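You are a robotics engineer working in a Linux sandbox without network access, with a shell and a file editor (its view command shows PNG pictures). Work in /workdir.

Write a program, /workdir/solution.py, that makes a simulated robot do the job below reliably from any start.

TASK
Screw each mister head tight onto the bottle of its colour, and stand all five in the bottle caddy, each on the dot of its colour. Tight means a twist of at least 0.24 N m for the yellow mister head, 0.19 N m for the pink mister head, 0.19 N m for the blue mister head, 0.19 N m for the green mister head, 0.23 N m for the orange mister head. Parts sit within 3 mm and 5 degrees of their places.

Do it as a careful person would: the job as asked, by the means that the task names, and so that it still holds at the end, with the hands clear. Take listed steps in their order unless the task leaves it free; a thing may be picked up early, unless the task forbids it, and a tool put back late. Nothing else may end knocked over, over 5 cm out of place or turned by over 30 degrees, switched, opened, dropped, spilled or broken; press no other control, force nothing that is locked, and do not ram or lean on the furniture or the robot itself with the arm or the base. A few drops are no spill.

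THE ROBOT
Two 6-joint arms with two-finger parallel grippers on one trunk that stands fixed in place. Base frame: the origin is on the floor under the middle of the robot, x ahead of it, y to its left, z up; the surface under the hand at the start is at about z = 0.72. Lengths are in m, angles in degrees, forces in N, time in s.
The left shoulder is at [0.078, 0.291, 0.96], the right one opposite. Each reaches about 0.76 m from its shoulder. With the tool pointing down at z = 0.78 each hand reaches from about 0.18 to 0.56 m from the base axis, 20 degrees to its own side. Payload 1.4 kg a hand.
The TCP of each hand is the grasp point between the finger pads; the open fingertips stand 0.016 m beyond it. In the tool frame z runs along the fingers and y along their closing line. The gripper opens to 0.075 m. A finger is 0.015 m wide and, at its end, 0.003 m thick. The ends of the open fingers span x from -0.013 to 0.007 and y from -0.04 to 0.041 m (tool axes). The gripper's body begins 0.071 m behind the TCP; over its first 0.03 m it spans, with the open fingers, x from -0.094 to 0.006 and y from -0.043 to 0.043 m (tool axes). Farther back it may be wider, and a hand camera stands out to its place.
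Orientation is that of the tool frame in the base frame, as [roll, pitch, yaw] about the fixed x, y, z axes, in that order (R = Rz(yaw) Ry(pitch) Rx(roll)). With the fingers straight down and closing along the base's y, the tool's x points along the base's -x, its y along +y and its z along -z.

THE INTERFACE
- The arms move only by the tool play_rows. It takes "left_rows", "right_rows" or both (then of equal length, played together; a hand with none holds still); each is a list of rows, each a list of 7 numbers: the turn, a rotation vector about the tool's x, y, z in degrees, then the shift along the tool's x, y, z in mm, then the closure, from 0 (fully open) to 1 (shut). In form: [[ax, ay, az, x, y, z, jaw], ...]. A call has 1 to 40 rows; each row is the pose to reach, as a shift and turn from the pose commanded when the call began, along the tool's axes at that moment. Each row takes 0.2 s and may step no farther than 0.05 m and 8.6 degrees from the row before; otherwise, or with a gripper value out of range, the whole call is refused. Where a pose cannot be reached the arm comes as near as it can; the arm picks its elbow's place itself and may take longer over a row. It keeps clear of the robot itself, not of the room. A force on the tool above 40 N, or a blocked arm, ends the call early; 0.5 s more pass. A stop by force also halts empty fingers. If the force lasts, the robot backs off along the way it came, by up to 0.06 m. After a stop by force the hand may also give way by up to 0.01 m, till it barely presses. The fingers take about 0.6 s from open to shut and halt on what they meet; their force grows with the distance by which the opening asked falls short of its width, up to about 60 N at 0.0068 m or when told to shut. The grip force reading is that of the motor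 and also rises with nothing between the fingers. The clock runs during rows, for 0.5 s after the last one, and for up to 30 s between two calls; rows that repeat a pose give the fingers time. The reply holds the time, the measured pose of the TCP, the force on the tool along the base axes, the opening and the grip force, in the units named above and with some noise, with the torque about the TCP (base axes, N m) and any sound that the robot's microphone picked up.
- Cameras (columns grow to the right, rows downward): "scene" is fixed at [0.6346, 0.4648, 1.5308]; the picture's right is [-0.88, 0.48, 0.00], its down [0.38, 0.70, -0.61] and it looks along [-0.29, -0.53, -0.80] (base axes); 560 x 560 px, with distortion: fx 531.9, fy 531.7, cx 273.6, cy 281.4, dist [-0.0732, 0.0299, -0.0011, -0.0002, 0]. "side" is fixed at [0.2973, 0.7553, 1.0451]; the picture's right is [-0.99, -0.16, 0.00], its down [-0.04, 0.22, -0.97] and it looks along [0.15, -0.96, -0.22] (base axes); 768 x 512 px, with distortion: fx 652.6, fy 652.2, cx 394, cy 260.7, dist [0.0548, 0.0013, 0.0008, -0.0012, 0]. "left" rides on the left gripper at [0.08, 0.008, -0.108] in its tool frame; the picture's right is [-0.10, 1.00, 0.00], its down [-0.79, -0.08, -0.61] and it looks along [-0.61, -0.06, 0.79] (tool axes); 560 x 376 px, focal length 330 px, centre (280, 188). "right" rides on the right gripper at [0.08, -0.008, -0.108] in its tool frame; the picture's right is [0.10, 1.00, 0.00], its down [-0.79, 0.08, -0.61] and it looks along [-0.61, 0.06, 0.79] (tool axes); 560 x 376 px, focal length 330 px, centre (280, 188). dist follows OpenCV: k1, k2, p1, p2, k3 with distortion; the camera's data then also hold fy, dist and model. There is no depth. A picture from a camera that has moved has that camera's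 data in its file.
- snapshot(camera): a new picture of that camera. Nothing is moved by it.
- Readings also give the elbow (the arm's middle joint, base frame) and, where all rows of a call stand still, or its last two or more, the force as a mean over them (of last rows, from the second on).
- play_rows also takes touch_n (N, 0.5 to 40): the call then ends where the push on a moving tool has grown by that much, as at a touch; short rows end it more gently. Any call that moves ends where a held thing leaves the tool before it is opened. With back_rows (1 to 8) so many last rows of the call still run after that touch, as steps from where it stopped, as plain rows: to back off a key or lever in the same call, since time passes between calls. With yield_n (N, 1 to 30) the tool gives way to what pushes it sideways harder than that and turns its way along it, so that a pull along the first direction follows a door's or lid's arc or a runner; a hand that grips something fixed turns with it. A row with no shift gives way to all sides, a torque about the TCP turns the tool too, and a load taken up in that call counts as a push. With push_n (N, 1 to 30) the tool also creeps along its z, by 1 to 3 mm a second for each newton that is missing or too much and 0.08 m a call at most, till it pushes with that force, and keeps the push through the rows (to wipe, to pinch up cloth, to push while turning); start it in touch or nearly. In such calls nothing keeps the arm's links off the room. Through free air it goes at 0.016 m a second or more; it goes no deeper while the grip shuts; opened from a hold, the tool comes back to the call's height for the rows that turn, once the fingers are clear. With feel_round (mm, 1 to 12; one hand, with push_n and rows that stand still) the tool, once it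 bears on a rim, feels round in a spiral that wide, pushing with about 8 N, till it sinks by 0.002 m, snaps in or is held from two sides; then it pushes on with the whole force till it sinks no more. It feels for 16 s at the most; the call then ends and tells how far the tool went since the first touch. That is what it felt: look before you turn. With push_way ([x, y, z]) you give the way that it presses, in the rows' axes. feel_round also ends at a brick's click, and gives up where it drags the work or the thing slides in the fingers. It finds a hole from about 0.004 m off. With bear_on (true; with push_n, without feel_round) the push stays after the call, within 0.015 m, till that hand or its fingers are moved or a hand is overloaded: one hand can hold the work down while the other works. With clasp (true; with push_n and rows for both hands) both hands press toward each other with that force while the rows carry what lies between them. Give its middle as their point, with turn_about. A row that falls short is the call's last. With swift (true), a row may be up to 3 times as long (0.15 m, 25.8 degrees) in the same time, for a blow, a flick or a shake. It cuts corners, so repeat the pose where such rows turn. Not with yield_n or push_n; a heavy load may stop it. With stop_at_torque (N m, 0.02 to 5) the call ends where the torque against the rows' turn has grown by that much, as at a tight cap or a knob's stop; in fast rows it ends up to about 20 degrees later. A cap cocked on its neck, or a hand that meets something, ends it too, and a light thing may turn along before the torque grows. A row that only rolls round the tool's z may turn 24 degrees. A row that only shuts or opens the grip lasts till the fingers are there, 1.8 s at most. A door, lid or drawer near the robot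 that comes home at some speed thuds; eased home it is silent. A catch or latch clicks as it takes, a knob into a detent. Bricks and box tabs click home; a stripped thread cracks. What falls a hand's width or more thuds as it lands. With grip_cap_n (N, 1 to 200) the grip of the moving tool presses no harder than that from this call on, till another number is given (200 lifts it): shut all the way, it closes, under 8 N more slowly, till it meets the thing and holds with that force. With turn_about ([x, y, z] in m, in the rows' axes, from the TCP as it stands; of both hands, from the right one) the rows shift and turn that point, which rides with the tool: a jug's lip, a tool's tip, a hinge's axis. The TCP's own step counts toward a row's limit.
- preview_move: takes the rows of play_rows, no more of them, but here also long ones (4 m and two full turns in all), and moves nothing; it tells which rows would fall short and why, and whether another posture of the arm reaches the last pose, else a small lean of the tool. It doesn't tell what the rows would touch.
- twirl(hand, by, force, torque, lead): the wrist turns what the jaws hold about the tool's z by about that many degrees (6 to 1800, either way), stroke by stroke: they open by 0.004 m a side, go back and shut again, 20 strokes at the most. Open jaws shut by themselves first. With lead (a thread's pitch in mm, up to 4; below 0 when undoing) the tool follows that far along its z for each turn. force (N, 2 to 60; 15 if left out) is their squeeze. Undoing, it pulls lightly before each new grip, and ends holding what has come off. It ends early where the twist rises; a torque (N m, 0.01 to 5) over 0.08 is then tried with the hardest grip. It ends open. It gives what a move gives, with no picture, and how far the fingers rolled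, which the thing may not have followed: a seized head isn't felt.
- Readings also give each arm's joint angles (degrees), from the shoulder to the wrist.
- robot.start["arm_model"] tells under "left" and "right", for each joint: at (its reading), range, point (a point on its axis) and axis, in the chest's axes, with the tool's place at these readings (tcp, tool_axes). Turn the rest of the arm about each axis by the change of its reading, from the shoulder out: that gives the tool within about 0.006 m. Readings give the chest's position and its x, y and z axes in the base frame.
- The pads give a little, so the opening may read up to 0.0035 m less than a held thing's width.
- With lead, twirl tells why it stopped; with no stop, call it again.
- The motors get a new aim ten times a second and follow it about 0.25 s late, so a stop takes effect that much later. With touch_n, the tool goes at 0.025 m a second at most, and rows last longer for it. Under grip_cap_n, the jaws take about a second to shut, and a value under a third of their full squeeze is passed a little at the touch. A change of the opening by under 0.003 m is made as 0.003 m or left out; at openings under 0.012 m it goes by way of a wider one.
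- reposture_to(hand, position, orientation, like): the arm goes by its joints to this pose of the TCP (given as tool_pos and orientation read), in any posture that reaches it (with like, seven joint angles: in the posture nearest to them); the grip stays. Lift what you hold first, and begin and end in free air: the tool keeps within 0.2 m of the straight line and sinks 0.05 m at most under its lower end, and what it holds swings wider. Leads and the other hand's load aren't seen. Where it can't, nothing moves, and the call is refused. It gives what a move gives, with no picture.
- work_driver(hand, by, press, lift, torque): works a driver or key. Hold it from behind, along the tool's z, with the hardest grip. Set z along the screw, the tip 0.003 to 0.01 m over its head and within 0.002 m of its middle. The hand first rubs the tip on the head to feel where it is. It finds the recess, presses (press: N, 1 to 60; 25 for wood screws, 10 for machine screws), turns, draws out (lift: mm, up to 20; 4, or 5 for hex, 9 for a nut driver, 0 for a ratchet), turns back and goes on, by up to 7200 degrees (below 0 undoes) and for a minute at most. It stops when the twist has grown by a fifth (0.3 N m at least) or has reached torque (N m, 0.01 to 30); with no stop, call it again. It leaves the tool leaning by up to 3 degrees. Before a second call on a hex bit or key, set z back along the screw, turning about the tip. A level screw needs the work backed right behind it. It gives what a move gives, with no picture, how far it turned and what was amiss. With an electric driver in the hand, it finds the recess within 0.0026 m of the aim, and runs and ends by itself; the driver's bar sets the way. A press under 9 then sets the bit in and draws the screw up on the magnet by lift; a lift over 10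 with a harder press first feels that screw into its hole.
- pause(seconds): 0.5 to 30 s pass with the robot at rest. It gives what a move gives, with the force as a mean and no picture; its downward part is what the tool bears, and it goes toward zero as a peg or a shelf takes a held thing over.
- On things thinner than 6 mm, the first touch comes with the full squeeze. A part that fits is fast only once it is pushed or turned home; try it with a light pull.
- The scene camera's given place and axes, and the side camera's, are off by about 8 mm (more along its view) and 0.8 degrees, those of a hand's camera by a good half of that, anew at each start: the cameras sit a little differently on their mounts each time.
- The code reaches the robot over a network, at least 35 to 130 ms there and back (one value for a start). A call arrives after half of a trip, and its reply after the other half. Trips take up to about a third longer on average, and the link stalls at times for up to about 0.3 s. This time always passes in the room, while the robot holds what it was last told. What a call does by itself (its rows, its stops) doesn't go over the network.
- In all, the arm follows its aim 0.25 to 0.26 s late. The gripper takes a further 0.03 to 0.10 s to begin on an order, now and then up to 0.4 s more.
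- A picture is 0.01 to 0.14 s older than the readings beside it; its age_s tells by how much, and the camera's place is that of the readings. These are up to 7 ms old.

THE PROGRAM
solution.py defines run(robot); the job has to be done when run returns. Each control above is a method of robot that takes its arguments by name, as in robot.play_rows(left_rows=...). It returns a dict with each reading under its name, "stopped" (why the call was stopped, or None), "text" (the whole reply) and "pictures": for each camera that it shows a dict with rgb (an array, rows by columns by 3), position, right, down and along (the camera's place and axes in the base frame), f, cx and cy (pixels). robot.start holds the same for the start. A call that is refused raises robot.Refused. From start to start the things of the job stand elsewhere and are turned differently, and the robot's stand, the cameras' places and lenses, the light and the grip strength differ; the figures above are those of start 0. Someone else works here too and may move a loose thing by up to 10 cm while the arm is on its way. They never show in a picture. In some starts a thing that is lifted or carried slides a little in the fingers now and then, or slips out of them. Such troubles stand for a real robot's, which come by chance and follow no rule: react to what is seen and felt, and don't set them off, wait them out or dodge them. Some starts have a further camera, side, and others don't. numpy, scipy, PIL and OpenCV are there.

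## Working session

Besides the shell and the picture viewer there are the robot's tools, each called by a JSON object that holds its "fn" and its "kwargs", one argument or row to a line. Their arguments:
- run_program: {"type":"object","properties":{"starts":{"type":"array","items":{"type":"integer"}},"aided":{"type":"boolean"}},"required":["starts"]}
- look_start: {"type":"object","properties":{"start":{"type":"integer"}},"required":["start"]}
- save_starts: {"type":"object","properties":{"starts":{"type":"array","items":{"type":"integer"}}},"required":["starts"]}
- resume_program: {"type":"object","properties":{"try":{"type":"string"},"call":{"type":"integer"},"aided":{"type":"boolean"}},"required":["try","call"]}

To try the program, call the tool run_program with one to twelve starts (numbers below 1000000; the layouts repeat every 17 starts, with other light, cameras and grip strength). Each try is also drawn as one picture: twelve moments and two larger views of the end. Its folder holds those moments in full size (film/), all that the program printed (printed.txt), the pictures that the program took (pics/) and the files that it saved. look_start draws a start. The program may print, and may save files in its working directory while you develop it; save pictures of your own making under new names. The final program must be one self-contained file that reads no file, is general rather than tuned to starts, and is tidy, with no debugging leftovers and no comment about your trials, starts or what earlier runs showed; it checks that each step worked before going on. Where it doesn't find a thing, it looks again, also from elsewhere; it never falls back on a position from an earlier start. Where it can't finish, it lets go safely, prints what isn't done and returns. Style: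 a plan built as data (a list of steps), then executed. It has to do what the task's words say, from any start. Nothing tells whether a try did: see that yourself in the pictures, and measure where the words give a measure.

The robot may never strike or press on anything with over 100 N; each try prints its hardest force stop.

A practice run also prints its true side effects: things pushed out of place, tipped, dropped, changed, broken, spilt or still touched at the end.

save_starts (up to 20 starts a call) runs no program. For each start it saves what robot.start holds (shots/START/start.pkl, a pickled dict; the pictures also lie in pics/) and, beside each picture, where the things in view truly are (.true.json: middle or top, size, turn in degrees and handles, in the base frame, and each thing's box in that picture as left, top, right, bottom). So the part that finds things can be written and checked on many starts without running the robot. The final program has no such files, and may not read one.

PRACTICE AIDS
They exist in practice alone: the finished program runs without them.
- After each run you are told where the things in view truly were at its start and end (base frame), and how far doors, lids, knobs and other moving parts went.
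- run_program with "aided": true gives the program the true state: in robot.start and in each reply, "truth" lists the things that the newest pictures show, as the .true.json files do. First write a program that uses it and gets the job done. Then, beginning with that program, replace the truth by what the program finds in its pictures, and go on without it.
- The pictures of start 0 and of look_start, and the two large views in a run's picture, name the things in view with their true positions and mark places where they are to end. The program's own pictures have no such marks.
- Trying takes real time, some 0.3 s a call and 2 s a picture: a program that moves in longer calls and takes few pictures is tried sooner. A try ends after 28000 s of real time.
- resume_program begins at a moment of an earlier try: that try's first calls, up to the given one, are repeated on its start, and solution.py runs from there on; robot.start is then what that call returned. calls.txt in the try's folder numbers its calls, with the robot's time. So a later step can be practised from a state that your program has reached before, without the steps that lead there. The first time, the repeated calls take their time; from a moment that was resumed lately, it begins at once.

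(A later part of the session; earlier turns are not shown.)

```bash
cd /workdir; cat src/a_geometry.py src/b_shapes.py
```

```text
"""Screws five mister heads onto their bottles and stands them on their dots in the caddy.

The hand cameras find everything by fitting small 3-D models to their pictures; the first pictures also
calibrate the arms. Each bottle is brought to a free spot that both arms reach and gets its head there.
One hand then holds it while the other turns the head tight, and it is set on its dot by sight.
Lengths are in m (shapes in mm), angles in degrees; a pose is a 4 x 4 matrix in the base frame.
"""
import contextlib
import itertools
import math
from collections import Counter, namedtuple

import cv2
import numpy as np
from numpy.linalg import inv, norm
from scipy.spatial import ConvexHull
from scipy.spatial.transform import Rotation

TABLE = 0.72
TIGHT = {"yellow": 0.24, "pink": 0.19, "blue": 0.19, "green": 0.19, "orange": 0.23}


class Trouble(Exception):
    """A step did not work out."""


# ---------------------------------------------------------------- poses and kinematics

X, Y, Z = range(3)
DOWN = np.diag([-1.0, 1, -1, 1])
JOINT_MIN = np.array([-148, -88, 24, -88, 2, -118.0])
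JOINT_MAX = np.array([173, 118, 175, 88, 178, 118.0])


def turn(axis, degrees):
    angle, i, j = np.radians(degrees), (axis + 1) % 3, (axis + 2) % 3
    pose = np.zeros(np.shape(angle) + (4, 4)) + np.eye(4)
    pose[..., i, i] = pose[..., j, j] = np.cos(angle)
    pose[..., j, i], pose[..., i, j] = np.sin(angle), -np.sin(angle)
    return pose


def shift(x=0.0, y=0.0, z=0.0):
    offset = np.stack(np.broadcast_arrays(x, y, z), -1)
    pose = np.zeros(offset.shape[:-1] + (4, 4)) + np.eye(4)
    pose[..., :3, 3] = offset
    return pose


def make_pose(position, rotation):
    pose = shift(*position)
    pose[:3, :3] = rotation.as_matrix()
    return pose


def moved(pose, step):
    """The pose after a step: a shift and a rotation vector about its own origin, both in outer axes."""
    rotation = Rotation.from_rotvec(step[3:], degrees=True) * Rotation.from_matrix(pose[:3, :3])
    return make_pose(pose[:3, 3] + step[:3], rotation)


def step_between(a, b):
    """The step that `moved` needs to take pose a to pose b."""
    rotation = Rotation.from_matrix(b[..., :3, :3] @ np.swapaxes(a[..., :3, :3], -1, -2))
    return np.concatenate([b[..., :3, 3] - a[..., :3, 3], rotation.as_rotvec(degrees=True)], -1)


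def apply(pose, points):
    return points @ np.swapaxes(pose[..., :3, :3], -1, -2) + pose[..., None, :3, 3]


def yaw_of(pose):
    return np.degrees(np.arctan2(pose[..., 1, 0], pose[..., 0, 0]))


def tilt_of(pose):
    return math.degrees(math.acos(np.clip(pose[2, 2], -1, 1)))


def wrap(degrees):
    return (degrees + 180) % 360 - 180


def standing(xy, yaw=0.0, z=TABLE):
    return shift(xy[0], xy[1], z) @ turn(Z, yaw)


def pointing(heading, pitch=0.0):
    """Tool orientation: fingers down, then pitched forward toward the heading."""
    return turn(Z, heading) @ turn(Y, -np.asarray(pitch, float)) @ DOWN


def link_poses(side, joints):
    """Upper arm, forearm, wrist and tool for joint angles of shape (..., 6); side is 1 on the left."""
    q = np.moveaxis(joints, -1, 0)
    upper = shift(0.06, 0.3 * side, 0.96) @ turn(Z, -side * q[0]) @ shift(x=0.02) @ turn(Y, q[1])
    fore = upper @ shift(z=0.264) @ turn(Y, q[2] - 90)
    wrist = fore @ shift(0.245, 0, 0.06) @ turn(Y, q[3] - 90)
    hand = wrist @ shift(z=-0.074) @ turn(X, side * (q[4] - 90)) @ turn(Z, side * q[5])
    return upper, fore, wrist, hand @ DOWN @ shift(0.044, 0, 0.1663)


def solve_joints(side, tool):
    """Joint angles for tool poses; beyond its reach the arm comes out straight, which is out of range."""
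    hand = tool @ shift(-0.044, 0, -0.1663) @ DOWN
    x, y, z = np.moveaxis(hand[..., :3, 3] - [0.06, 0.3 * side, 0.96], -1, 0)
    swing = np.arctan2(y, x)
    m = turn(Z, -np.degrees(swing)) @ hand
    pitch = np.arctan2(m[..., 0, 2], m[..., 2, 2])
    out, up = np.hypot(x, y) - 0.02 + 0.074 * np.sin(pitch), z + 0.074 * np.cos(pitch)
    span, upper, fore = np.hypot(out, up), 0.264, math.hypot(0.245, 0.06)
    lift = np.arccos(np.clip((span**2 + upper**2 - fore**2) / (2 * upper * span), -1, 1))
    bend = np.arccos(np.clip((span**2 - upper**2 - fore**2) / (2 * upper * fore), -1, 1))
    shoulder, elbow = np.arctan2(out, up) - lift, bend + math.atan2(0.06, 0.245)
    lean, roll = np.arcsin(np.clip(m[..., 1, 2], -1, 1)), np.arctan2(m[..., 1, 0], m[..., 1, 1])
    return np.degrees(np.stack([-side * swing, shoulder, elbow, pitch - shoulder - elbow + np.pi,
                                np.pi / 2 - side * lean, side * roll], -1))


def joint_margin(joints):
    return np.minimum(joints - JOINT_MIN, JOINT_MAX - joints).min(-1)


# ---------------------------------------------------------------- shapes

CELL_PITCH = 0.068
CELLS = [(i * CELL_PITCH, j * CELL_PITCH / 2) for j in (1, -1) for i in (-1, 0, 1)]
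CADDY_FLOOR = 0.004
COLLAR_IN_STAND = 0.0815    # height of a head's collar over the table while it waits in its stand
COLLAR_RESTING = 0.0825     # and over the bottle's foot, before and after it is screwed down
COLLAR_TIGHT = 0.0777
TUBE = 0.066


class Part:
    """A convex piece of a thing. Without a colour it only hides; a hollow one only has an outline."""

    def __init__(self, points_mm, colour=None, hollow=False):
        self.points, self.colour, self.hollow = np.array(points_mm, float) / 1000, colour, hollow
        self.planes = np.unique(ConvexHull(self.points).equations.round(6), axis=0)
        self.centre = self.points.mean(0)
        self.radius = norm(self.points - self.centre, axis=1).max()

    def depth(self, eye, rays):
        """How far along each unit ray from the eye the part begins."""
        depth = np.full(len(rays), np.inf)
        to_centre = self.centre - eye
        near = np.nonzero(to_centre @ to_centre - np.maximum(rays @ to_centre, 0) ** 2 < self.radius**2)[0]
        if len(near) and not self.hollow:
            slope = rays[near] @ self.planes[:, :3].T + 1e-12
            reach = -(self.planes[:, :3] @ eye + self.planes[:, 3]) / slope
            enter = np.where(slope < 0, reach, -np.inf).max(1)
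            leave = np.where(slope > 0, reach, np.inf).min(1)
            depth[near] = np.where((enter < leave) & (leave > 0), enter, np.inf)
        return depth


# parts are what the cameras see; blocks (middle, half sizes, corner radius) and balls are for keeping clear.
Shape = namedtuple("Shape", "parts blocks balls")


def lathe(profile, sides=32):
    angle = np.arange(sides) * 2 * np.pi / sides
    return np.vstack([np.c_[r * np.cos(angle), r * np.sin(angle), np.full(sides, z)] for r, z in profile])


def box(xs, ys, zs):
    return np.array(list(itertools.product(xs, ys, zs)), float)


def chain(a, b, radius, count):
    return [[*point, radius] for point in np.linspace(a, b, count)]


def make_shape(parts, blocks_mm, balls_mm):
    return Shape(parts, np.reshape(blocks_mm, (-1, 7)) / 1000, np.reshape(balls_mm, (-1, 4)) / 1000)


def bottle_shape(colour):
    """Origin in the middle of the foot."""
    parts = [Part(lathe([(25.5, 0), (26.5, 2), (26.7, 6), (28.5, 20), (29, 34.7)]), "white"),
             Part(lathe([(29, 34.7), (29, 45.7)]), colour),
             Part(lathe([(29, 45.7), (29, 48.4), (28.4, 50.3), (22, 57), (16.5, 63.6)]), "white"),
             Part(lathe([(16.6, 63.6), (14.5, 77.4)]), "white"),
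             Part(lathe([(11.8, 77.4), (11.8, 91.6)]), "white")]
    balls = [[0, 0, 30, 29], [0, 0, 66, 17], [0, 0, 82, 13]]
    balls += [[*point, 8] for point in lathe([(20, 8), (21, 48)], 8)]
    return make_shape(parts, [[0, 0, 28, 29, 29, 28, 29], [0, 0, 74, 16, 16, 18, 16]], balls)


def head_shape(colour, lift=0.0):
    """Origin on the axis, `lift` below the collar; the nozzle points along x."""
    x, z = np.array([(-20.9, 33.3), (-17.3, 45.2), (-14.7, 47.2), (0.1, 49.3), (12.8, 50.7), (34.6, 48.6),
                     (35, 35.7), (-10.4, 25.6)]).T
    shroud = [np.c_[x - bevel * np.sign(x - 5), np.full(8, y), z - bevel * np.sign(z - 40)]
              for y, bevel in ((-9.5, 0.8), (9.5, 0.8), (-8, 0), (8, 0))]
    trigger = [box(xs, (-4.8, 4.8), (z,)) for xs, z in (((15.7, 27.2), 32), ((32,), 15), ((33.4, 37.9), -1.9))]
    pieces = [(lathe([(15, 0), (15.3, 2), (15.3, 13.5), (13.7, 16.9)]), colour),
              (lathe([(10, 16.9), (10, 32)], 16), "white"),
              (np.vstack(shroud), "white"),
              (lathe([(6.1, 34.8), (6.1, 43.7), (4.6, 45.2)], 16)[:, ::-1] + [0, 0, 42.1], colour),
              (np.vstack(trigger), colour)]
    up = np.array([0, 0, 1000 * lift])
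    blocks = np.array([[0, 0, 16, 15.5, 15.5, 16, 15.5], [12, 0, 40, 33.5, 9.5, 11.5, 4], [27, 0, 15, 11, 5, 17, 2]])
    balls = np.array(chain([-12, 0, 41], [38, 0, 41], 11, 6) + chain([24, 0, 26], [35, 0, 2], 6, 4)
                     + chain([0, 0, -63], [0, 0, -10], 3, 6) + [[0, 0, 10, 17]])
    blocks[:, :3] += up
    balls[:, :3] += up
    return make_shape([Part(points + up, hue) for points, hue in pieces], blocks, balls)


def mister_shape(colour, collar):
    """A bottle with its head on."""
    bottle, head = bottle_shape(colour), head_shape(colour, collar)
    return Shape(bottle.parts[:-1] + head.parts, np.vstack([bottle.blocks, head.blocks]),
                 np.vstack([bottle.balls, head.balls]))


def caddy_shape(cells):
    """Origin under the middle, x along the long side; cells gives each colour's place."""
    arc = np.radians(np.arange(0, 91, 15))
    corner = np.c_[90.3 + 14 * np.cos(arc), 56.2 + 14 * np.sin(arc), np.ones(len(arc))]
    shell = [corner * [i, j, z] for i in (1, -1) for j in (1, -1) for z in (1, 39.3)]
    parts = [Part(lathe([(22.2, 3.8), (22.2, 3.9)]) + [1000 * x, 1000 * y, 0], colour)
             for colour, (x, y) in cells.items()]
    parts += [Part(box((x - 1.2, x + 1.2), (-67, 67), (0, 38))) for x in (-101, -34, 34, 101)]
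    parts += [Part(box((-101, 101), (y - 1.2, y + 1.2), (0, 38))) for y in (-67, 0, 67)]
    parts.append(Part(np.vstack(shell), "grey", hollow=True))
    return make_shape(parts, [0, 0, 20, 104, 70, 20, 14], [])


def finger_part():
    """The finger on the tool's +y side, with its pad at y = 0."""
    return Part(np.vstack([box((-14, 8), (-1, 4), (17,)), box((-94, 12), (-1, 26), (-62,))]))


def hand_balls(opening):
    """Balls round the hand, in the tool frame; those of the finger ends come first."""
    tips, rest = [], chain([-44, 0, -166], [-44, 0, -110], 33, 3) + chain([-10, 0, -128], [75, 0, -128], 9, 5)
    rest.append([95, 0, -128, 21])
    for x in (-78, -44, -10):
        rest += chain([x, -32, -82], [x, 32, -82], 21, 3)
    for side in (-1, 1):
        y = side * 500 * opening
        tips += [[-3, y + side * 2, 7, 10], [-6, y + side * 3, -8, 12]]
        for out, back, z, radius, count in ((6, -24, -26, 13, 2), (10, -44, -45, 14, 3), (11, -84, -61, 14, 5)):
            rest += chain([-4, y + side * out, z], [back, y + side * out, z], radius, count)
    return np.array(tips + rest) / 1000


FINGER = finger_part()
LINK_BALLS = [np.array(balls) / 1000 for balls in (chain([0, 0, 130], [0, 0, 264], 40, 3),
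                                                  chain([0, 0, 50], [245, 0, 60], 42, 6),
                                                  [[45, 0, -25, 40], [60, 0, -74, 42]])]
POST = np.array([[0, 0, 48, 10, 10, 48, 10], [0, 0, 5, 44, 44, 5, 44]]) / 1000
TRUNK = np.array([[-90, 0, 430, 250, 440, 430, 10], [0, 0, 1200, 50, 50, 400, 20]]) / 1000


def block_distance(blocks, points):
    """Distance from points (..., 3) to the nearest of some upright blocks with rounded corners."""
    over = abs(points[..., None, :] - blocks[:, :3]) - blocks[:, 3:6]
    x, y = over[..., 0] + blocks[:, 6], over[..., 1] + blocks[:, 6]
    side = np.hypot(np.maximum(x, 0), np.maximum(y, 0)) + np.minimum(np.maximum(x, y), 0) - blocks[:, 6]
    outside = np.hypot(np.maximum(side, 0), np.maximum(over[..., 2], 0))
    return (outside + np.minimum(np.maximum(side, over[..., 2]), 0)).min(-1)


def placed_balls(pose, balls):
    centres = apply(pose, balls[:, :3])
    return np.concatenate([centres, np.broadcast_to(balls[:, 3:], centres.shape[:-1] + (1,))], -1)


def ball_distance(balls, others):
    """The least gap between sets of balls (..., n, 4) and one other set (m, 4)."""
    a, b = balls[..., :3], others[:, :3]
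    squares = (a**2).sum(-1)[..., None] + (b**2).sum(-1) - 2 * a @ b.T
    return (np.sqrt(np.maximum(squares, 0)) - balls[..., 3:] - others[:, 3]).min((-1, -2))


# How far a thing may be from where it is believed to be, as a step (shift and rotation vector).
ON_TABLE = np.array([0.04, 0.04, 1e-5, 0.01, 0.01, 10])
PERCHED = np.array([0.04, 0.04, 0.001, 1.5, 1.5, 10])
IN_HAND = np.array([0.003, 0.003, 0.003, 2.5, 2.5, 2.5])


class Thing:
    """A bottle, head, mister (the two joined) or the caddy."""

    def __init__(self, kind, colour, shape, pose, slack=ON_TABLE):
        self.kind, self.colour, self.shape, self.pose, self.slack = kind, colour, shape, pose, slack
        self.holder = self.support = None    # the arm that holds it; the caddy, if it stands in that
        self.taken_from, self.turned, self.tight, self.placed = None, 0.0, False, False

    def __str__(self):
        return f"the {self.colour} {self.kind}" if self.colour else f"the {self.kind}"

    @property
    def xy(self):
        return self.pose[:2, 3]

    @property
    def hues(self):
        return sorted({part.colour for part in self.shape.parts} & set(TIGHT))
```

```bash
cd /workdir; cat src/c_vision.py
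```

```text
# ---------------------------------------------------------------- seeing

# Hue, its tolerance and the least saturation of each colour in a white-balanced picture.
HUES = {"yellow": (52, 10, 0.42), "pink": (329, 22, 0.22), "blue": (217, 22, 0.38), "green": (117, 35, 0.34),
        "orange": (18, 9, 0.45)}
WORK_AREA = np.array([[0.18, -0.4], [0.76, 0.42]])
CALIBRATION_SLACK = np.array([0.7, 0.7, 0.7, 3, 3, 3,                 # joint offsets,
                              0.004, 0.003, 0.005, 0.4, 0.4, 0.4,     # the camera's mount,
                              0.012, 0.004, 0.004, 0.5, 0.5, 0.1])    # the shoulder's seat
PLAY_SLACK = np.array([0.12, 0.12, 0.12, 0.15, 0.28, 0.15])           # of the joints, from picture to picture
MATCHED = 0.5

# Each point of the thing should appear on the line through its pixel that is square to its normal;
# `sought` is how many points of its outline were looked for.
Sighting = namedtuple("Sighting", "view thing points pixels normals spread sought")


def ramp(value, zero, one):
    return np.clip((value - zero) / (one - zero), 0, 1)


def white_point(pictures):
    pixels = np.concatenate([rgb[::3, ::3].reshape(-1, 3) for rgb in pictures]).astype(np.float32)
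    pixels = pixels[pixels.max(1) < 250]
    darkest = pixels.min(1)
    return np.median(pixels[darkest >= np.percentile(darkest, 93)], 0)


class View:
    """One picture of a hand camera, with the state of the arms when it was taken."""

    def __init__(self, arm, picture, other_arm):
        self.arm, self.rgb, self.focal = arm, picture["rgb"], picture["f"]
        self.size = np.array(self.rgb.shape[1::-1])
        self.middle = np.array([picture["cx"], picture["cy"]]) - 0.5
        self.joints = solve_joints(arm.side, camera_pose(picture) @ inv(arm.given_mount))
        self.play, self.opening = np.zeros(6), arm.opening
        self.other_balls = other_arm.balls(other_arm.joints(), loaded=False)
        self.update()

    def update(self):
        self.tool = self.arm.pose(self.joints + self.arm.offsets + self.play)
        self.camera = self.tool @ self.arm.mount
        self.to_camera, self.eye = inv(self.camera), self.camera[:3, 3]

    def develop(self):
        """Rates each pixel for each colour."""
        self.image = cv2.GaussianBlur(self.rgb.astype(np.float32), (0, 0), 0.7) / self.arm.white
        hue, saturation, value = cv2.split(cv2.cvtColor(self.image, cv2.COLOR_RGB2HSV))
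        hue -= 13 * (value - 0.6)    # shade makes the warm colours redder
        self.maps = {colour: ramp(abs(wrap(hue - middle)), 1.3 * width, 0.7 * width)
                     * ramp(saturation, least - 0.12, least + 0.12) * ramp(value, 0.12, 0.25)
                     for colour, (middle, width, least) in HUES.items()}
        self.maps["white"] = ramp(saturation, 0.4, 0.15) * ramp(value, 0.3, 0.5)
        self.maps["grey"] = ramp(saturation, 0.5, 0.25) * ramp(value, 0.7, 0.55)

    def project(self, points):
        local = apply(self.to_camera, points)
        return local[:, :2] / np.maximum(local[:, 2:], 0.01) * self.focal + self.middle

    def rays(self, pixels):
        rays = np.c_[(pixels - self.middle) / self.focal, np.ones(len(pixels))] @ self.camera[:3, :3].T
        return rays / norm(rays, axis=1, keepdims=True)

    def on_plane(self, pixel, z):
        ray = self.rays(np.array([pixel]))[0]
        return self.eye + ray * (z - self.eye[2]) / min(ray[2], -0.05)

    def shows(self, part, pose):
        x, y, z = apply(self.to_camera @ pose, part.centre[None])[0]
        return z > 0.03 and (np.abs([x, y]) - 1.5 * part.radius < z * self.size / 2 / self.focal).all()

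    def fingers(self):
        return [(FINGER, self.tool @ np.diag([1, side, 1, 1]) @ shift(y=self.opening / 2)) for side in (1, -1)]

    def paint(self, canvas, part, pose, value, corner=(0, 0)):
        pixels = np.clip(self.project(apply(pose, part.points)) - corner, -4000, 4000)
        cv2.fillConvexPoly(canvas, cv2.convexHull((pixels * 8).round().astype(np.int32)), value, shift=3)

    def open_to(self, position, others=()):
        """The pixels where neither the robot nor the other things stand in front of that position."""
        mask, distance = np.ones(self.size[::-1], np.float32), norm(position - self.eye)
        parts = [(part, thing.pose) for thing in others for part in thing.shape.parts if not part.hollow]
        nearer = [(part, pose) for part, pose in parts
                  if self.shows(part, pose) and norm(apply(pose, part.centre[None]) - self.eye) < distance]
        for part, pose in self.fingers() + nearer:
            self.paint(mask, part, pose, 0)
        centres, radii = self.other_balls[:, :3], self.other_balls[:, 3]
        for (x, y, z), radius in zip(apply(self.to_camera, centres), radii):
            if 0.03 < z and math.hypot(x, y, z) < distance:
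                pixel = np.array([x, y]) / z * self.focal + self.middle
                cv2.circle(mask, pixel.round().astype(int).tolist(), int(1.1 * radius / z * self.focal), 0, -1)
        return mask

    def open_for(self, thing, things):
        """The pixels where the other things leave this one in view; anything may cover the caddy's dots."""
        position = thing.pose[:3, 3] - [0, 0, thing.kind == "caddy"]
        return self.open_to(position, [other for other in things if other is not thing])


def camera_pose(picture):
    axes = np.array([picture["right"], picture["down"], picture["along"]]).T
    return make_pose(picture["position"], Rotation.from_matrix(axes))


def cut(image, corner, size):
    """A window of the image, zero where it overhangs."""
    move = np.float32([[1, 0, -corner[0]], [0, 1, -corner[1]]])
    return cv2.warpAffine(image, move, tuple(size.tolist()), flags=cv2.INTER_NEAREST)


def match(view, shape, pose, hue, mask, reach, grain=1, known=False):
    """Slides a drawing of the shape over the picture, by up to `reach` pixels in steps of `grain`.

    Returns the best score (0 to 1), the middle of the coloured parts and the pixel where it fits;
    the score is None where too little of them would be in view. A thing that is known to be about
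    there may be told by its white silhouette when its colour is seen edge-on.
    """
    coloured = [part for part in shape.parts if part.colour == hue]
    point = np.mean([part.centre for part in coloured], 0)
    pixel = view.project(apply(pose, point[None]))[0]
    if not any(view.shows(part, pose) for part in coloured):
        return None, point, pixel
    drawn = np.vstack([part.points for part in shape.parts if part.colour in (hue, "white")])
    pixels = np.clip(view.project(apply(pose, drawn)), -100, view.size + 100)
    corner = pixels.min(0).astype(int) - 8
    size = pixels.max(0).astype(int) + 9 - corner
    drawing, eye_height = np.zeros(size[::-1], np.uint8), (inv(pose) @ view.camera)[2, 3]
    for part in sorted(shape.parts, key=lambda part: -abs(part.centre[2] - eye_height)):
        if part.colour in (hue, "white", None):
            view.paint(drawing, part, pose, {hue: 1, "white": 2, None: 0}[part.colour], corner)
    window, steps = cv2.dilate((drawing > 0).astype(np.uint8), np.ones((15, 15))), reach // grain
    visible, colour, white = (cut(image, corner - steps * grain, size + 2 * steps * grain)[::grain, ::grain]
                              for image in (mask, view.maps[hue], view.maps["white"]))

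    def overlap(image, stencil):
        return grain**2 * cv2.matchTemplate(image * visible, np.float32(stencil[::grain, ::grain]), cv2.TM_CCORR)

    expected, enough = overlap(1, drawing == 1), max(40, 0.4 * (drawing == 1).sum())
    score = 2 * overlap(colour, drawing == 1) / (expected + overlap(colour, window) + 1)
    score *= 0.3 + 0.7 * (overlap(white, drawing == 2) + 1) / (overlap(1, drawing == 2) + 1)
    if known and (drawing == 1).sum() < 0.08 * (drawing == 2).sum():
        inside, around = (overlap(white, stencil) / (overlap(1, stencil) + 1)
                          for stencil in (drawing == 2, (window > 0) & (drawing == 0)))
        score = np.maximum(score, inside - around)
    score[expected < enough] = 0
    row, column = np.unravel_index(score.argmax(), score.shape)
    if score[row, column] < MATCHED and expected[steps, steps] < 1.5 * enough:
        return None, point, pixel
    return float(score[row, column]), point, pixel + grain * np.array([column - steps, row - steps])


def candidates(view, thing, near=None):
    """Upright poses, with their scores, in which the thing would explain a patch of its colour."""
    patches = (view.maps[thing.colour] > 0.5).astype(np.uint8)
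    _, _, stats, middles = cv2.connectedComponentsWithStats(cv2.dilate(patches, np.ones((3, 3))))
    z = TABLE + (COLLAR_IN_STAND if thing.kind == "head" else 0)
    anchor = next(part for part in thing.shape.parts if part.colour == thing.colour).centre[2]
    found = []
    for index in 1 + np.argsort(-stats[1:, cv2.CC_STAT_AREA])[:8]:
        seed = view.on_plane(middles[index], z + anchor)
        scale = view.focal / norm(seed - view.eye)
        inside = (WORK_AREA[0] < seed[:2]).all() and (seed[:2] < WORK_AREA[1]).all()
        if not inside or not 8e-5 < stats[index, cv2.CC_STAT_AREA] / scale**2 < 3e-3:
            continue
        reach = int(0.03 * scale) + 4
        white = cut(view.maps["white"], middles[index] - reach, np.full(2, 2 * reach)).mean()
        if white < 0.12 or near is not None and norm(seed[:2] - near) > 0.18:
            continue
        mask, xy = view.open_to(seed), seed[:2]
        yaws = [0] if thing.kind == "bottle" else range(0, 360, 24)
        for grain in (1 + reach // 18, 1 + reach // 40):
            tries = [(match(view, thing.shape, standing(xy, yaw, z), thing.colour, mask, reach, grain), yaw)
                     for yaw in yaws]
            (score, point, pixel), yaw = max(tries, key=lambda entry: entry[0][0] or 0)
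            if (score or 0) < 0.4:
                break
            xy = view.on_plane(pixel, z + point[2])[:2] - apply(turn(Z, yaw), point[None])[0, :2]
            yaws, reach = [0] if thing.kind == "bottle" else yaw + np.arange(-8, 9, 8), 6
        else:
            found.append((score, standing(xy, yaw, z)))
    return found


def caddy_candidate(view, hues):
    """The best fit of the caddy's grid to dots of these colours: score, pose and the cell of each colour."""
    grain = 0.004
    xs, ys = (np.arange(low, high, grain) for low, high in WORK_AREA.T)
    ground = np.stack(np.broadcast_arrays(xs[:, None], ys, TABLE + CADDY_FLOOR), -1)
    pixels = view.project(ground.reshape(-1, 3)).reshape(len(xs), len(ys), 2).astype(np.float32)
    radius = np.hypot(*np.mgrid[-8:9, -8:9]) * grain
    disc, ring = radius < 0.021, (radius > 0.025) & (radius < 0.033)
    kernel = np.float32(disc / disc.sum() - ring / ring.sum())
    dots = np.array([cv2.filter2D(cv2.remap(view.maps[hue], pixels, None, cv2.INTER_LINEAR), -1, kernel)
                     for hue in hues])
    dots = np.pad(np.sqrt(np.maximum(dots, 0)), ((0, 0), (20, 20), (20, 20)))
    best = (-1, None, None)
    for yaw in range(-180, 0, 3):
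        offsets = (np.array(CELLS) @ turn(Z, yaw)[:2, :2].T / grain).round().astype(int) + 20
        layers = np.array([dots[:, i:i + len(xs), j:j + len(ys)] for i, j in offsets])
        score = layers.max(0).mean(0)
        i, j = np.unravel_index(score.argmax(), score.shape)
        cells = {hue: CELLS[k] for hue, k in zip(hues, layers[:, :, i, j].argmax(0))}
        if score[i, j] > best[0] and len(set(cells.values())) == len(hues):
            best = (score[i, j], standing((xs[i], ys[j]), yaw), cells)
    return best


def colour_sightings(view, things, reach):
    """Where the coloured parts of the things appear, within reach pixels of where they are expected.

    What stands in the caddy also tells where that is.
    """
    sightings = []
    for thing in things:
        mask = view.open_for(thing, things)
        for hue in thing.hues:
            score, point, pixel = match(view, thing.shape, thing.pose, hue, mask, reach, 1 + reach // 20, known=True)
            for owner in filter(None, (thing, thing.support)) if (score or 0) > MATCHED else ():
                points = apply(inv(owner.pose) @ thing.pose, np.tile(point, (2, 1)))
                sightings.append(Sighting(view, owner, points, np.tile(pixel, (2, 1)), np.eye(2), 2.0, 0))
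    return sightings


def part_outline(view, part, pose):
    """Points every few pixels round the part's silhouette: on the part, in the picture, and the normals."""
    world = apply(pose, part.points)
    pixels, depth = view.project(world), apply(view.to_camera, world)[:, 2]
    a = cv2.convexHull(pixels.astype(np.float32), returnPoints=False).ravel()
    b = np.roll(a, -1)
    sides = pixels[b] - pixels[a]
    lengths = norm(sides, axis=1)
    ends = np.cumsum(lengths)
    along = np.arange(2, ends[-1] if depth.min() > 0.02 else 0, 4)
    i = np.searchsorted(ends, along)
    a, b, t = a[i], b[i], (along - ends[i]) / lengths[i] + 1
    t = (t * depth[a] / (t * depth[a] + (1 - t) * depth[b]))[:, None]
    points = part.points[a] * (1 - t) + part.points[b] * t
    spots, normals = view.project(apply(pose, points)), sides[i, ::-1] * [1, -1] / lengths[i, None]
    normals *= np.sign(((spots - pixels.mean(0)) * normals).sum(1))[:, None]
    return np.c_[points, spots, normals][((spots > 4) & (spots < view.size - 5)).all(1)]


def find_edges(view, colour, pixels, normals, reach):
    """How far along each normal the colour really ends, and whether a clear edge was found."""
    offsets = np.arange(-reach - 4, reach + 4.01, 0.5)
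    probes = (pixels[:, None] + normals[:, None] * offsets[:, None]).astype(np.float32)
    profile, rgb = (cv2.remap(image, probes, None, cv2.INTER_LINEAR, borderMode=cv2.BORDER_REPLICATE)
                    for image in (view.maps[colour], view.image))
    drop = cv2.filter2D(profile, -1, np.float32([[0.2] * 5 + [0] * 3 + [-0.2] * 5]))
    contrast = norm(np.roll(rgb, -2, 1) - np.roll(rgb, 2, 1), axis=2)
    rows = np.arange(len(pixels))
    k = (drop * (1 - 0.25 * abs(offsets) / reach) * (abs(offsets) <= reach)).argmax(1)
    clear = drop[rows, k] > 0.45
    nearby = np.clip(k[:, None] + np.arange(-3, 4), 3, len(offsets) - 4)
    k = nearby[rows, contrast[rows[:, None], nearby].argmax(1)]
    before, peak, after = (contrast[rows, k + d] for d in (-1, 0, 1))
    fraction = 0.25 * (before - after) / np.minimum(before - 2 * peak + after, -1e-6)
    return offsets[k] + fraction, clear & (peak >= before) & (peak >= after)


def edge_sightings(view, things, fitted, reach):
    """Where the visible outlines of the fitted things appear; all things may hide them."""
    entries = [(part, thing.pose, thing) for thing in things for part in thing.shape.parts
               if view.shows(part, thing.pose)] + [(part, pose, None) for part, pose in view.fingers()]
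    outlines = {k: part_outline(view, part, pose) for k, (part, pose, thing) in enumerate(entries)
                if thing in fitted and part.colour}
    if not sum(map(len, outlines.values())):
        return []
    own = np.concatenate([np.full(len(outline), k) for k, outline in outlines.items()])
    points, pixels, normals = np.split(np.vstack(list(outlines.values())), [3, 5], axis=1)
    distance = np.concatenate([norm(apply(entries[k][1], outline[:, :3]) - view.eye, axis=1)
                               for k, outline in outlines.items()])
    rays = view.rays(np.vstack([pixels + side * normals for side in (-1.5, 1, 3)]))
    depths = [part.depth((inv(pose) @ view.camera)[:3, 3], rays @ pose[:3, :3]) for part, pose, _ in entries]
    towards = view.other_balls[:, :3] - view.eye
    ahead = rays @ towards.T
    hit = (ahead > 0) & ((towards**2).sum(1) - ahead**2 < view.other_balls[:, 3] ** 2)
    depths = np.array(depths + [np.where(hit, ahead, 9.0).min(1)])
    first, depth = depths.argmin(0).reshape(3, -1), depths.min(0).reshape(3, -1)
    colours = np.array([part.colour or "" for part, _, _ in entries] + [""])
    owners = np.array([id(thing) for _, _, thing in entries] + [0])
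    hollow = np.array([part.hollow for part, _, _ in entries])
    usable = np.where(hollow[own], (owners[first[0]] == owners[own]) | (depth[0] > distance), first[0] == own)
    usable &= ((colours[first[1:]] != colours[own]) & (depth[1:] > distance - 0.004)).all(0)
    sought = Counter(owners[own[usable]])
    for colour in np.unique(colours[own[usable]]):
        chosen = np.nonzero(usable & (colours[own] == colour))[0]
        offset, usable[chosen] = find_edges(view, colour, pixels[chosen], normals[chosen], reach)
        pixels[chosen] += normals[chosen] * offset[:, None]
    groups = [(thing, usable & (owners[own] == id(thing))) for thing in fitted]
    return [Sighting(view, thing, points[group], pixels[group], normals[group], 1.5, sought[id(thing)])
            for thing, group in groups if group.sum() >= 8]


def camera_slopes(view):
    """The camera's step for a unit change of each number of its arm's calibration."""
    tools = view.arm.pose(view.joints + view.arm.offsets + view.play + 0.01 * np.eye(6))
    by_joints = step_between(view.camera, tools @ view.arm.mount).T / 0.01
    by_seat = np.eye(6)
    by_seat[:3, 3:] = np.radians(np.cross(np.eye(3), view.eye - view.arm.shoulder[:3, 3])).T
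    return np.c_[by_joints, np.kron(np.eye(2), view.tool[:3, :3]), by_seat]


def adjust(sightings, believed, tolerance, calibrate):
    """One robust least-squares step on the things' poses, the views' play and, if asked, the calibration."""
    views = list(dict.fromkeys(sighting.view for sighting in sightings))
    things = list(dict.fromkeys(sighting.thing for sighting in sightings))
    arms = list(dict.fromkeys(view.arm for view in views)) if calibrate else []
    priors = ([(view, view.play, PLAY_SLACK) for view in views]
              + [(thing, step_between(believed[thing], thing.pose), thing.slack) for thing in things]
              + [(arm, arm.calibration, CALIBRATION_SLACK) for arm in arms])
    if not priors:
        return
    owners, values, slacks = zip(*priors)
    ends = np.cumsum([len(slack) for slack in slacks])
    span = {owner: slice(end - len(slack), end) for owner, slack, end in zip(owners, slacks, ends)}
    scale = np.concatenate(slacks)
    normal, gradient = np.eye(len(scale)), np.concatenate(values) / scale
    slopes = {view: camera_slopes(view) for view in views}
    for view, thing, points, pixels, normals, spread, _ in sightings:
        world = apply(thing.pose, points)
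        local = apply(view.to_camera, world)
        error = ((view.project(world) - pixels) * normals).sum(1)
        pull = np.c_[normals, -(normals * local[:, :2]).sum(1) / local[:, 2]] * view.focal / local[:, 2:]
        pull = pull @ view.camera[:3, :3].T
        by_camera = -np.c_[pull, np.radians(np.cross(world - view.eye, pull))] @ slopes[view]
        rows = np.zeros((len(error), len(scale)))
        rows[:, span[thing]] = np.c_[pull, np.radians(np.cross(world - thing.pose[:3, 3], pull))]
        rows[:, span[view]] = by_camera[:, :6]
        if calibrate:
            rows[:, span[view.arm]] = by_camera
        rows *= scale
        weight = 1 / (1 + (error / tolerance) ** 2) / spread**2
        normal += rows.T @ (rows * weight[:, None])
        gradient += rows.T @ (error * weight)
    step = -np.linalg.solve(normal, gradient) * scale
    for arm in arms:
        arm.calibrate(arm.calibration + step[span[arm]])
    for thing in things:
        thing.pose = moved(thing.pose, step[span[thing]])
    for view in views:
        view.play = view.play + step[span[view]]


def fit(views, things, reaches, calibrate=False, least_edges=20):
    """Fits the things to the views, by colour first and then by outline; returns those that were seen well."""
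    believed = {thing: thing.pose for thing in things}

    def settle(sightings, tolerances):
        for tolerance in tolerances:
            adjust(sightings, believed, tolerance, calibrate)
            for view in views:
                view.update()

    for reach in reaches:
        sightings = [sighting for view in views for sighting in colour_sightings(view, things, reach)]
        settle(sightings, (reach, reach / 3, 3))
    fitted = {sighting.thing for sighting in sightings}
    for reach in (7, 5, 3, 3):
        sightings = [sighting for view in views for sighting in edge_sightings(view, things, fitted, reach)]
        settle(sightings, (reach / 2, reach / 3))
    edges, sought = Counter(), Counter()
    for view, thing, points, pixels, normals, _, count in sightings:
        sought[thing] += count
        edges[thing] += (abs(((view.project(apply(thing.pose, points)) - pixels) * normals).sum(1)) < 1.2).sum()
    seen = {thing for thing in fitted if edges[thing] >= max(least_edges, 0.45 * sought[thing])}
    for thing in sorted(set(things) - seen, key=lambda thing: bool(thing.support)):
        carried = thing.support.pose @ inv(believed[thing.support]) if thing.support else np.eye(4)
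        thing.pose = carried @ believed[thing]
    return seen
```

```bash
cd /workdir; cat src/d_arm.py src/e_world.py
```

```text
# ---------------------------------------------------------------- moving

OPEN = 0.075
ROW_SHIFT, ROW_TURN, ROWS_PER_CALL = 0.03, 7.5, 22
TOO_COSTLY = 6
ARMS_APART = 0.012    # the robot itself keeps its arms about this far from each other
SIGHT_LINE = np.linspace([0, 0, -0.06, 0.03], [0, 0, -0.2, 0.01], 8)
UP = shift(z=1.0) - np.eye(4)    # pose + h * UP is the pose raised by h


def count_rows(poses, stride):
    """How many rows of at most this stride a smooth path through the poses needs."""
    steps = step_between(poses[:-1], poses[1:])
    longest = np.maximum(norm(steps[:, :3], axis=1) / stride, norm(steps[:, 3:], axis=1) / ROW_TURN).max()
    return max(1, math.ceil(longest * len(steps)))


def straining(margin):
    """A cost that is 1 at a joint's limit."""
    return np.exp(np.minimum(-margin / 4, 5))


def crowding(gap):
    """A cost that is 1 at a touch."""
    return np.exp(np.minimum(-gap / 0.004, 5))


class Arm:
    """One arm with its hand and camera. Its poses and joint angles are true ones, not readings."""

    def __init__(self, world, name):
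        self.world, self.name, self.side = world, name, 1 if name == "left" else -1
        self.given_mount = inv(self.read_pose()) @ camera_pose(world.reply["pictures"][name])
        self.shoulder, self.white = shift(0.06, 0.3 * self.side, 0.96), None
        self.calibrate(np.zeros(len(CALIBRATION_SLACK)))
        self.jaw = float(np.clip(1 - self.opening / OPEN, 0, 1))
        self.load = self.grip = None    # the thing held, and the tool's pose in that thing's frame
        self.home = shift(0.25, 0.4 * self.side, 0.98) @ pointing(0)

    def calibrate(self, calibration):
        self.calibration, self.offsets = calibration, calibration[:6]
        self.mount = moved(self.given_mount, calibration[6:12])
        self.seat = moved(self.shoulder, calibration[12:]) @ inv(self.shoulder)

    def reading(self, key):
        return np.array(self.world.reply[f"{self.name}_{key}"])

    def read_pose(self):
        return make_pose(self.reading("tool_pos"), Rotation.from_euler("xyz", self.reading("orientation"), True))

    @property
    def other(self):
        return self.world.right if self.side == 1 else self.world.left

    @property
    def opening(self):
        return float(self.reading("gripper_width"))

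    def joints(self, tool=None):
        if tool is None:
            return solve_joints(self.side, self.read_pose()) + self.offsets
        return solve_joints(self.side, inv(self.seat) @ tool)

    def pose(self, joints=None):
        return self.seat @ link_poses(self.side, self.joints() if joints is None else joints)[-1]

    def margin(self, joints):
        return joint_margin(joints - self.offsets)

    def balls(self, joints, opening=None, loaded=True):
        """Balls (centre and radius) round the hand, the links and the load."""
        *links, tool = link_poses(self.side, joints)
        groups = [(tool, hand_balls(self.opening if opening is None else opening)), *zip(links, LINK_BALLS)]
        if loaded and self.load:
            groups.append((tool @ inv(self.grip), self.load.shape.balls))
        return np.concatenate([placed_balls(self.seat @ pose, balls) for pose, balls in groups], -2)

    def clearance(self, joints):
        """The least gap between the arm with its load and everything else."""
        balls = self.balls(joints)
        return np.minimum(self.world.room_for(balls), self.apart(balls, self.other.joints()))

    def apart(self, balls, other_joints):
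        return ball_distance(balls, self.other.balls(other_joints)) - ARMS_APART

    def strain(self, tools, opening, ignore):
        """What the tool poses cost, for being near the joints' limits and near things."""
        joints = self.joints(tools)
        cost = straining(self.margin(joints))
        within = cost < 3
        cost[within] += crowding(self.world.room_for(self.balls(joints[within], opening, loaded=False), ignore))
        return cost

    def play(self, poses, hold=0, **options):
        """Leads the tool through the poses, a row each; returns why it was stopped, or None."""
        readings = link_poses(self.side, self.joints(poses) - self.offsets)[-1]
        chunks = np.array_split(readings, math.ceil(len(readings) / ROWS_PER_CALL))
        for chunk in chunks:
            steps = step_between(np.eye(4), inv(self.read_pose()) @ chunk)
            rows = np.c_[steps[:, 3:], 1000 * steps[:, :3], np.full(len(steps), self.jaw)].tolist()
            rows += rows[-1:] * hold * (chunk is chunks[-1])
            stopped = self.world.call("play_rows", **{f"{self.name}_rows": rows}, **options)
            if stopped:
                return stopped
        return None

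    def follow(self, poses, hold=0, **options):
        stopped = self.play(poses, hold, **options)
        if self.load and self.opening < 0.008:
            thing = self.release()
            raise Trouble(f"{thing} slipped out of the {self.name} hand")
        if stopped:
            raise Trouble(f"the {self.name} arm was stopped: {stopped}")
        if "would meet the other arm" in self.world.reply["text"]:
            raise Trouble(f"the {self.name} arm found the other one in its way")

    def line(self, *goals, stride=0.015, **options):
        """Straight moves from goal to goal; rows are `stride` apart at most."""
        if self.margin(self.joints(np.array(goals))).min() < -6:
            raise Trouble(f"the {self.name} arm cannot reach that far")
        poses = []
        for start, goal in itertools.pairwise([self.pose(), *goals]):
            step, count = step_between(start, goal), count_rows(np.array([start, goal]), stride)
            poses += [moved(start, step * (i + 1) / count) for i in range(count)]
        self.follow(np.array(poses), 1, **options)

    def settle(self, goal, tolerance=0.0012):
        """Takes out what sag and friction leave of a move."""
        for _ in range(5):
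            error = step_between(self.pose(), goal)
            if norm(error[:2]) < tolerance and abs(error[2]) < 0.0015 and norm(error[3:]) < 1.2:
                return
            self.line(goal, stride=0.004)

    def turn_about(self, axis, degrees, feed=0.0, **options):
        """Turns the tool about the z of the pose `axis` and moves it along that by `feed`."""
        shares = np.linspace(0, 1, math.ceil(abs(degrees) / ROW_TURN) + 1)[1:]
        screw = turn(Z, degrees * shares) @ shift(z=feed * shares)
        return self.play(axis @ screw @ inv(axis) @ self.pose(), **options)

    def routes(self, goal):
        """Ways to the goal as lists of joint angles, the plainest first."""
        start, first, last = self.pose(), self.joints(), self.joints(goal)
        yield [first, last]
        for height in (0.86, 0.9, 0.94, 0.98, 1.01):
            leave, arrive = (self.joints(pose + max(0, height - pose[2, 3]) * UP) for pose in (start, goal))
            yield from ([first, leave, last], [first, arrive, last], [first, leave, arrive, last])
        dice = np.random.default_rng(0)
        for spread in np.linspace(5, 45, 150):
            detour = dice.normal(0, spread, (2, 6))
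            yield [first, first + (last - first) * 0.2 + detour[0], last + (first - last) * 0.2 + detour[1], last]

    def way_to(self, goal, tries=200):
        """The first route that keeps clear of the things, the trunk and the other arm, or one that nearly does."""
        ends = np.array([self.joints(), self.joints(goal)])
        gaps, least_margin = self.clearance(ends), min(1, *self.margin(ends)) - 0.5
        best, best_lack = None, -0.008
        for route in itertools.islice(self.routes(goal), tries if self.margin(ends[1]) > -6 else 0):
            path = np.vstack([np.linspace(a, b, 2 + int(abs(b - a).max() / 3)) for a, b in itertools.pairwise(route)])
            poses = self.pose(path)
            if self.margin(self.joints(poses)).min() < least_margin:
                continue
            walked = np.r_[0, np.cumsum(norm(np.diff(poses[:, :3, 3], axis=0), axis=1))]
            wanted = np.minimum(0.02, np.minimum(gaps[0] + 0.1 * walked, gaps[1] + 0.1 * (walked[-1] - walked)))
            lack = (self.clearance(path) - wanted).min()
            if lack > best_lack:
                best, best_lack = route, lack
            if lack > -0.001:
                break
        return best

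    def travel(self, goal):
        """A move through free air."""
        route = self.way_to(goal)
        if route is None:
            raise Trouble(f"the {self.name} arm finds no free way")
        legs = [np.linspace(a, b, 1 + count_rows(self.pose(np.linspace(a, b, 12)), ROW_SHIFT))[1:]
                for a, b in itertools.pairwise(route) if abs(b - a).max() > 0.05]
        if legs:
            self.follow(self.pose(np.vstack(legs)), 1)

    def park(self):
        if norm(step_between(self.pose(), self.home) / ([0.02] * 3 + [8] * 3)) > 1:
            self.travel(self.home)

    def open(self, opening=OPEN):
        self.jaw = 1 - opening / OPEN
        if abs(self.opening - opening) > 0.002:
            self.world.call("play_rows", **{f"{self.name}_rows": [[0] * 6 + [self.jaw]]})

    def shut(self, force):
        self.jaw = 1.0
        self.world.call("play_rows", **{f"{self.name}_rows": [[0] * 6 + [1.0]] * 2}, grip_cap_n=force)

    def hold(self, thing):
        self.load, self.grip = thing, inv(thing.pose) @ self.pose()
        thing.holder, thing.support, thing.slack, thing.placed = self, None, IN_HAND, False

    def release(self):
        thing, self.load, self.grip = self.load, None, None
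        thing.holder, thing.slack = None, PERCHED if thing.kind == "head" else ON_TABLE
        return thing

    def view(self):
        picture = self.world.robot.snapshot(camera=self.name)["pictures"][self.name]
        return View(self, picture, self.other)

    def watch(self, point, avoid=(), ignore=(), passing=None):
        """Goes where the camera sees the point well, and from another side than the directions `avoid`.

        It leaves room for the other hand to come to the poses `passing`.
        """
        heading, slant, roll, distance = (a.ravel() for a in np.meshgrid(
            np.arange(-180, 180, 15), (20, 32, 44, 56, 68), (-50, -25, 0, 25, 50), (0.2, 0.25, 0.3, 0.36)))
        sights = shift(*point) @ pointing(heading, slant)
        tools = sights @ shift(z=-distance) @ turn(Z, roll) @ turn(Y, 22) @ shift(*-self.mount[:3, 3])
        joints = self.joints(tools)
        cost = straining(self.margin(joints)) + 3 * distance + abs(slant - 48) / 100
        cost += abs(joints - self.joints(self.home))[:, 0] / 200
        for direction in avoid:
            cost += np.maximum(sights[:, :3, 2] @ direction, 0) ** 4
        best = np.argsort(cost)[:900]
        line = placed_balls(sights[best], SIGHT_LINE)
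        free = np.minimum(ball_distance(line, self.other.balls(self.other.joints(), loaded=False)),
                          self.world.room_for(line, ignore))
        gap = self.clearance(joints[best])
        for pose in () if passing is None else passing:
            gap = np.minimum(gap, self.apart(self.balls(joints[best]), self.other.joints(pose)))
        cost[best] += crowding((gap - 0.015) / 3) - 25 * np.minimum(free, 0) + TOO_COSTLY * (gap < 0.01)
        for k in best[np.argsort(cost[best])][:30]:
            if cost[k] < TOO_COSTLY and self.way_to(tools[k], 16):
                self.travel(tools[k])
                print("   watch", self.name, cost[k].round(2), heading[k], slant[k], roll[k], distance[k])
                return sights[k, :3, 2]
        raise Trouble(f"the {self.name} camera finds no free view")


# ---------------------------------------------------------------- knowing where things are

# Tool poses (x, y, z, heading, pitch, roll) that cover the table and turn every joint far enough to calibrate it.
SCAN = {"left": [(0.27, 0.34, 0.98, -110, -10, 5), (0.35, 0.21, 0.98, -65, 5, 15), (0.32, -0.01, 1.03, -135, -25, 30),
                 (0.40, -0.05, 0.97, -85, 30, -10), (0.30, -0.04, 1.00, 50, -10, -5),
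                 (0.38, 0.05, 0.99, 50, -25, -25), (0.43, 0.18, 0.95, 90, 10, -5), (0.36, 0.18, 0.98, 0, 15, 0)],
        "right": [(0.28, -0.19, 0.96, -30, -15, 15), (0.38, -0.14, 0.95, -10, 35, -30), (0.31, 0.03, 0.96, 5, 10, 30),
                  (0.44, -0.09, 0.95, 50, 5, -15), (0.39, 0.00, 0.99, 110, 5, -15), (0.45, -0.07, 0.96, 120, 5, -10),
                  (0.30, -0.18, 0.96, 100, -25, -30)]}
UNEXPLORED = np.array([[0.55, 0, 0.79, 0.4, 0.6, 0.08, 0.01]])


class World:
    """The robot, its latest readings and what is known of the things on the table."""

    def __init__(self, robot):
        self.robot, self.reply = robot, robot.start
        self.left, self.right = Arm(self, "left"), Arm(self, "right")
        self.arms = (self.left, self.right)
        self.things, self.cells, self.near_edge = {}, {}, None
        self.fixed_blocks, self.posts = np.vstack([TRUNK, UNEXPLORED]), np.zeros((0, 2))

    @property
    def caddy(self):
        return self.things["caddy", None]

    def add(self, thing):
        self.things[thing.kind, thing.colour] = thing
        return thing

    def seated(self, colour):
        """Whether the head of that colour sits on its bottle's neck."""
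        offset = (inv(self.things["bottle", colour].pose) @ self.things["head", colour].pose)[:3, 3]
        return norm(offset[:2]) < 0.006 and offset[2] < COLLAR_RESTING + 0.004

    def call(self, control, **arguments):
        """Runs a control, keeps its readings and returns why it was stopped, or None."""
        try:
            self.reply = getattr(self.robot, control)(**arguments)
        except self.robot.Refused as refusal:
            raise Trouble(f"a move was refused: {refusal}") from refusal
        for arm in self.arms:
            if arm.load:
                arm.load.pose = arm.pose() @ inv(arm.grip)
        return self.reply["stopped"]

    def room_for(self, balls, ignore=()):
        """The least gap between sets of balls (..., n, 4) and whatever stands still."""
        centres = balls[..., :3]
        blocks = np.vstack([self.fixed_blocks, *(POST + [*xy, TABLE, 0, 0, 0, 0] for xy in self.posts)])
        distance = np.minimum(block_distance(blocks, centres), centres[..., 2] - TABLE)
        for thing in self.things.values():
            if thing not in ignore and not thing.holder:
                local = apply(inv(thing.pose), centres)
                near = norm(local, axis=-1) < 0.22
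                distance[near] = np.minimum(distance[near], block_distance(thing.shape.blocks, local[near]))
        return (distance - balls[..., 3]).min(-1, initial=1)

    def scan(self, arm, offset=(0, 0, 0)):
        views = []
        arm.other.park()
        arm.open()
        for *position, heading, pitch, roll in SCAN[arm.name]:
            pose = shift(*np.add(position, offset)) @ pointing(heading, pitch) @ turn(X, -roll)
            if arm.margin(arm.joints(pose)) > 3:
                arm.travel(pose)
                views.append(arm.view())
        return views

    def survey(self):
        """Finds all things and calibrates both arms and their cameras."""
        views = []
        for offset in ((0, 0, 0), (0.05, 0, -0.01), (-0.04, 0, 0.02)):
            for arm in self.arms:
                views += self.scan(arm, offset)
                arm.white = white_point([view.rgb for view in views if view.arm is arm])
            for view in views:
                view.develop()
            self.discover(views)
            seen = fit(views, list(self.things.values()), (60, 24, 8), calibrate=True)
            self.things = {key: thing for key, thing in self.things.items() if thing in seen}
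            if len(seen) == 2 * len(TIGHT) + 1:
                break
        if ("caddy", None) not in self.things:
            raise Trouble("the caddy was not found")
        self.fixed_blocks = TRUNK
        self.posts = np.reshape([thing.xy for thing in self.things.values() if thing.kind == "head"], (-1, 2))
        self.near_edge = min(thing.xy[0] for thing in self.things.values()) - 0.005

    def discover(self, views):
        """Adds each missing thing where most of the views agree on it."""
        if ("caddy", None) not in self.things:
            score, pose, cells = max((caddy_candidate(view, list(TIGHT)) for view in views), key=lambda c: c[0])
            if score > MATCHED:
                self.cells = cells
                self.add(Thing("caddy", None, caddy_shape(cells), pose))
        for colour in TIGHT:
            for thing in (Thing("bottle", colour, bottle_shape(colour), None),
                          Thing("head", colour, head_shape(colour), None, PERCHED)):
                if (thing.kind, colour) in self.things:
                    continue
                found = [c for view in views for c in candidates(view, thing) if c[0] > MATCHED]
                if found:
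                    scores, poses = (np.array(column) for column in zip(*found))
                    agree = norm(poses[:, None, :2, 3] - poses[:, :2, 3], axis=2) < 0.04
                    agree &= abs(wrap(yaw_of(poses)[:, None] - yaw_of(poses))) < 40
                    thing.pose = poses[(agree @ (scores - 0.45) ** 2 + 0.1 * scores).argmax()]
                    self.add(thing)

    def look(self, *arms, wanted=()):
        """Takes a picture with each arm and returns the things seen in them.

        Those that are wanted or held are brought up to date, others only where they have been moved.
        """
        views = [arm.view() for arm in arms]
        for view in views:
            view.develop()
        things = list(self.things.values())
        before = {thing: thing.pose for thing in things}
        seen = fit(views, things, (28, 8))
        missed = [thing for thing in things if thing not in seen and not thing.holder and not thing.support and (
            thing in wanted or thing.kind != "head" and any(self.in_plain_view(view, thing) for view in views))]
        if [thing for thing in missed if self.find_again(views, thing)]:
            seen |= fit(views, things, (14, 6), least_edges=45)
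        displaced = {thing for thing in seen if norm(thing.xy - before[thing][:2, 3]) > 0.015}
        updated = {thing for thing in seen if thing.holder or thing in wanted or thing in displaced}
        for thing in things:
            if thing not in updated and thing.support not in updated:
                thing.pose = before[thing]
        for thing in displaced & set(wanted):
            if thing.kind == "head" and not thing.holder:
                self.follow_stand(thing, before[thing][:2, 3])
        for arm in self.arms:
            if arm.load in seen:
                arm.grip = inv(arm.load.pose) @ arm.pose()
        return seen

    def follow_stand(self, head, old_xy):
        """A head found away from its post has gone there with the stand and the heads still in it."""
        def on_post(xy):
            return norm(self.posts - xy, axis=1).min(initial=1) < 0.015

        if on_post(old_xy):
            for thing in self.things.values():
                if thing.kind == "head" and thing is not head and not thing.holder and on_post(thing.xy):
                    thing.pose = shift(*head.xy - old_xy) @ thing.pose
            self.posts = self.posts + head.xy - old_xy

    def in_plain_view(self, view, thing):
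        mask = view.open_for(thing, self.things.values())
        return all(match(view, thing.shape, thing.pose, hue, mask, 0)[0] is not None for hue in thing.hues)

    def find_again(self, views, thing):
        """Searches the views for a thing that is not where it was, and moves it there if it is found."""
        if thing.kind == "caddy":
            return self.find_caddy_again(views)
        found = [c for view in views for c in candidates(view, thing, near=thing.xy)]
        score, pose = max(found, key=lambda c: c[0], default=(0, None))
        if score > 0.62:
            thing.pose = pose
        return score > 0.62

    def find_caddy_again(self, views):
        """Moves the caddy, with all that stands in it, to where its free dots are seen."""
        tenants = [thing for thing in self.things.values() if thing.support]
        free = sorted(set(TIGHT) - {thing.colour for thing in tenants})
        if not free:
            return False
        score, pose, cells = max((caddy_candidate(view, free) for view in views), key=lambda c: c[0])
        if score < 0.7:
            return False
        old, new = (apply(frame, np.array([[*places[hue], 0] for hue in free])) @ [1, 1j, 0]
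                    for frame, places in ((self.caddy.pose, self.cells), (pose, cells)))
        angle = np.angle(np.vdot(old - old.mean(), new - new.mean()), deg=True)
        move = shift(new.mean().real, new.mean().imag) @ turn(Z, angle) @ shift(-old.mean().real, -old.mean().imag)
        if abs(new - old).max() > 0.15:
            return False
        for thing in [self.caddy, *tenants]:
            thing.pose = move @ thing.pose
        return True

    def search(self, thing, *along):
        """Looks for a thing, and others along with it, from several sides with the free hands."""
        tried = []
        for arm in sorted(self.arms, key=lambda arm: -arm.side * thing.xy[1]) * 3:
            if not arm.load:
                arm.other.park()
                arm.open()
                tried.append(arm.watch(thing.pose[:3, 3] + [0, 0, 0.03], tried, [thing]))
                if self.look(arm, wanted=[thing, *along]) >= {thing, *along}:
                    return
        raise Trouble(f"{thing} was not found")
```

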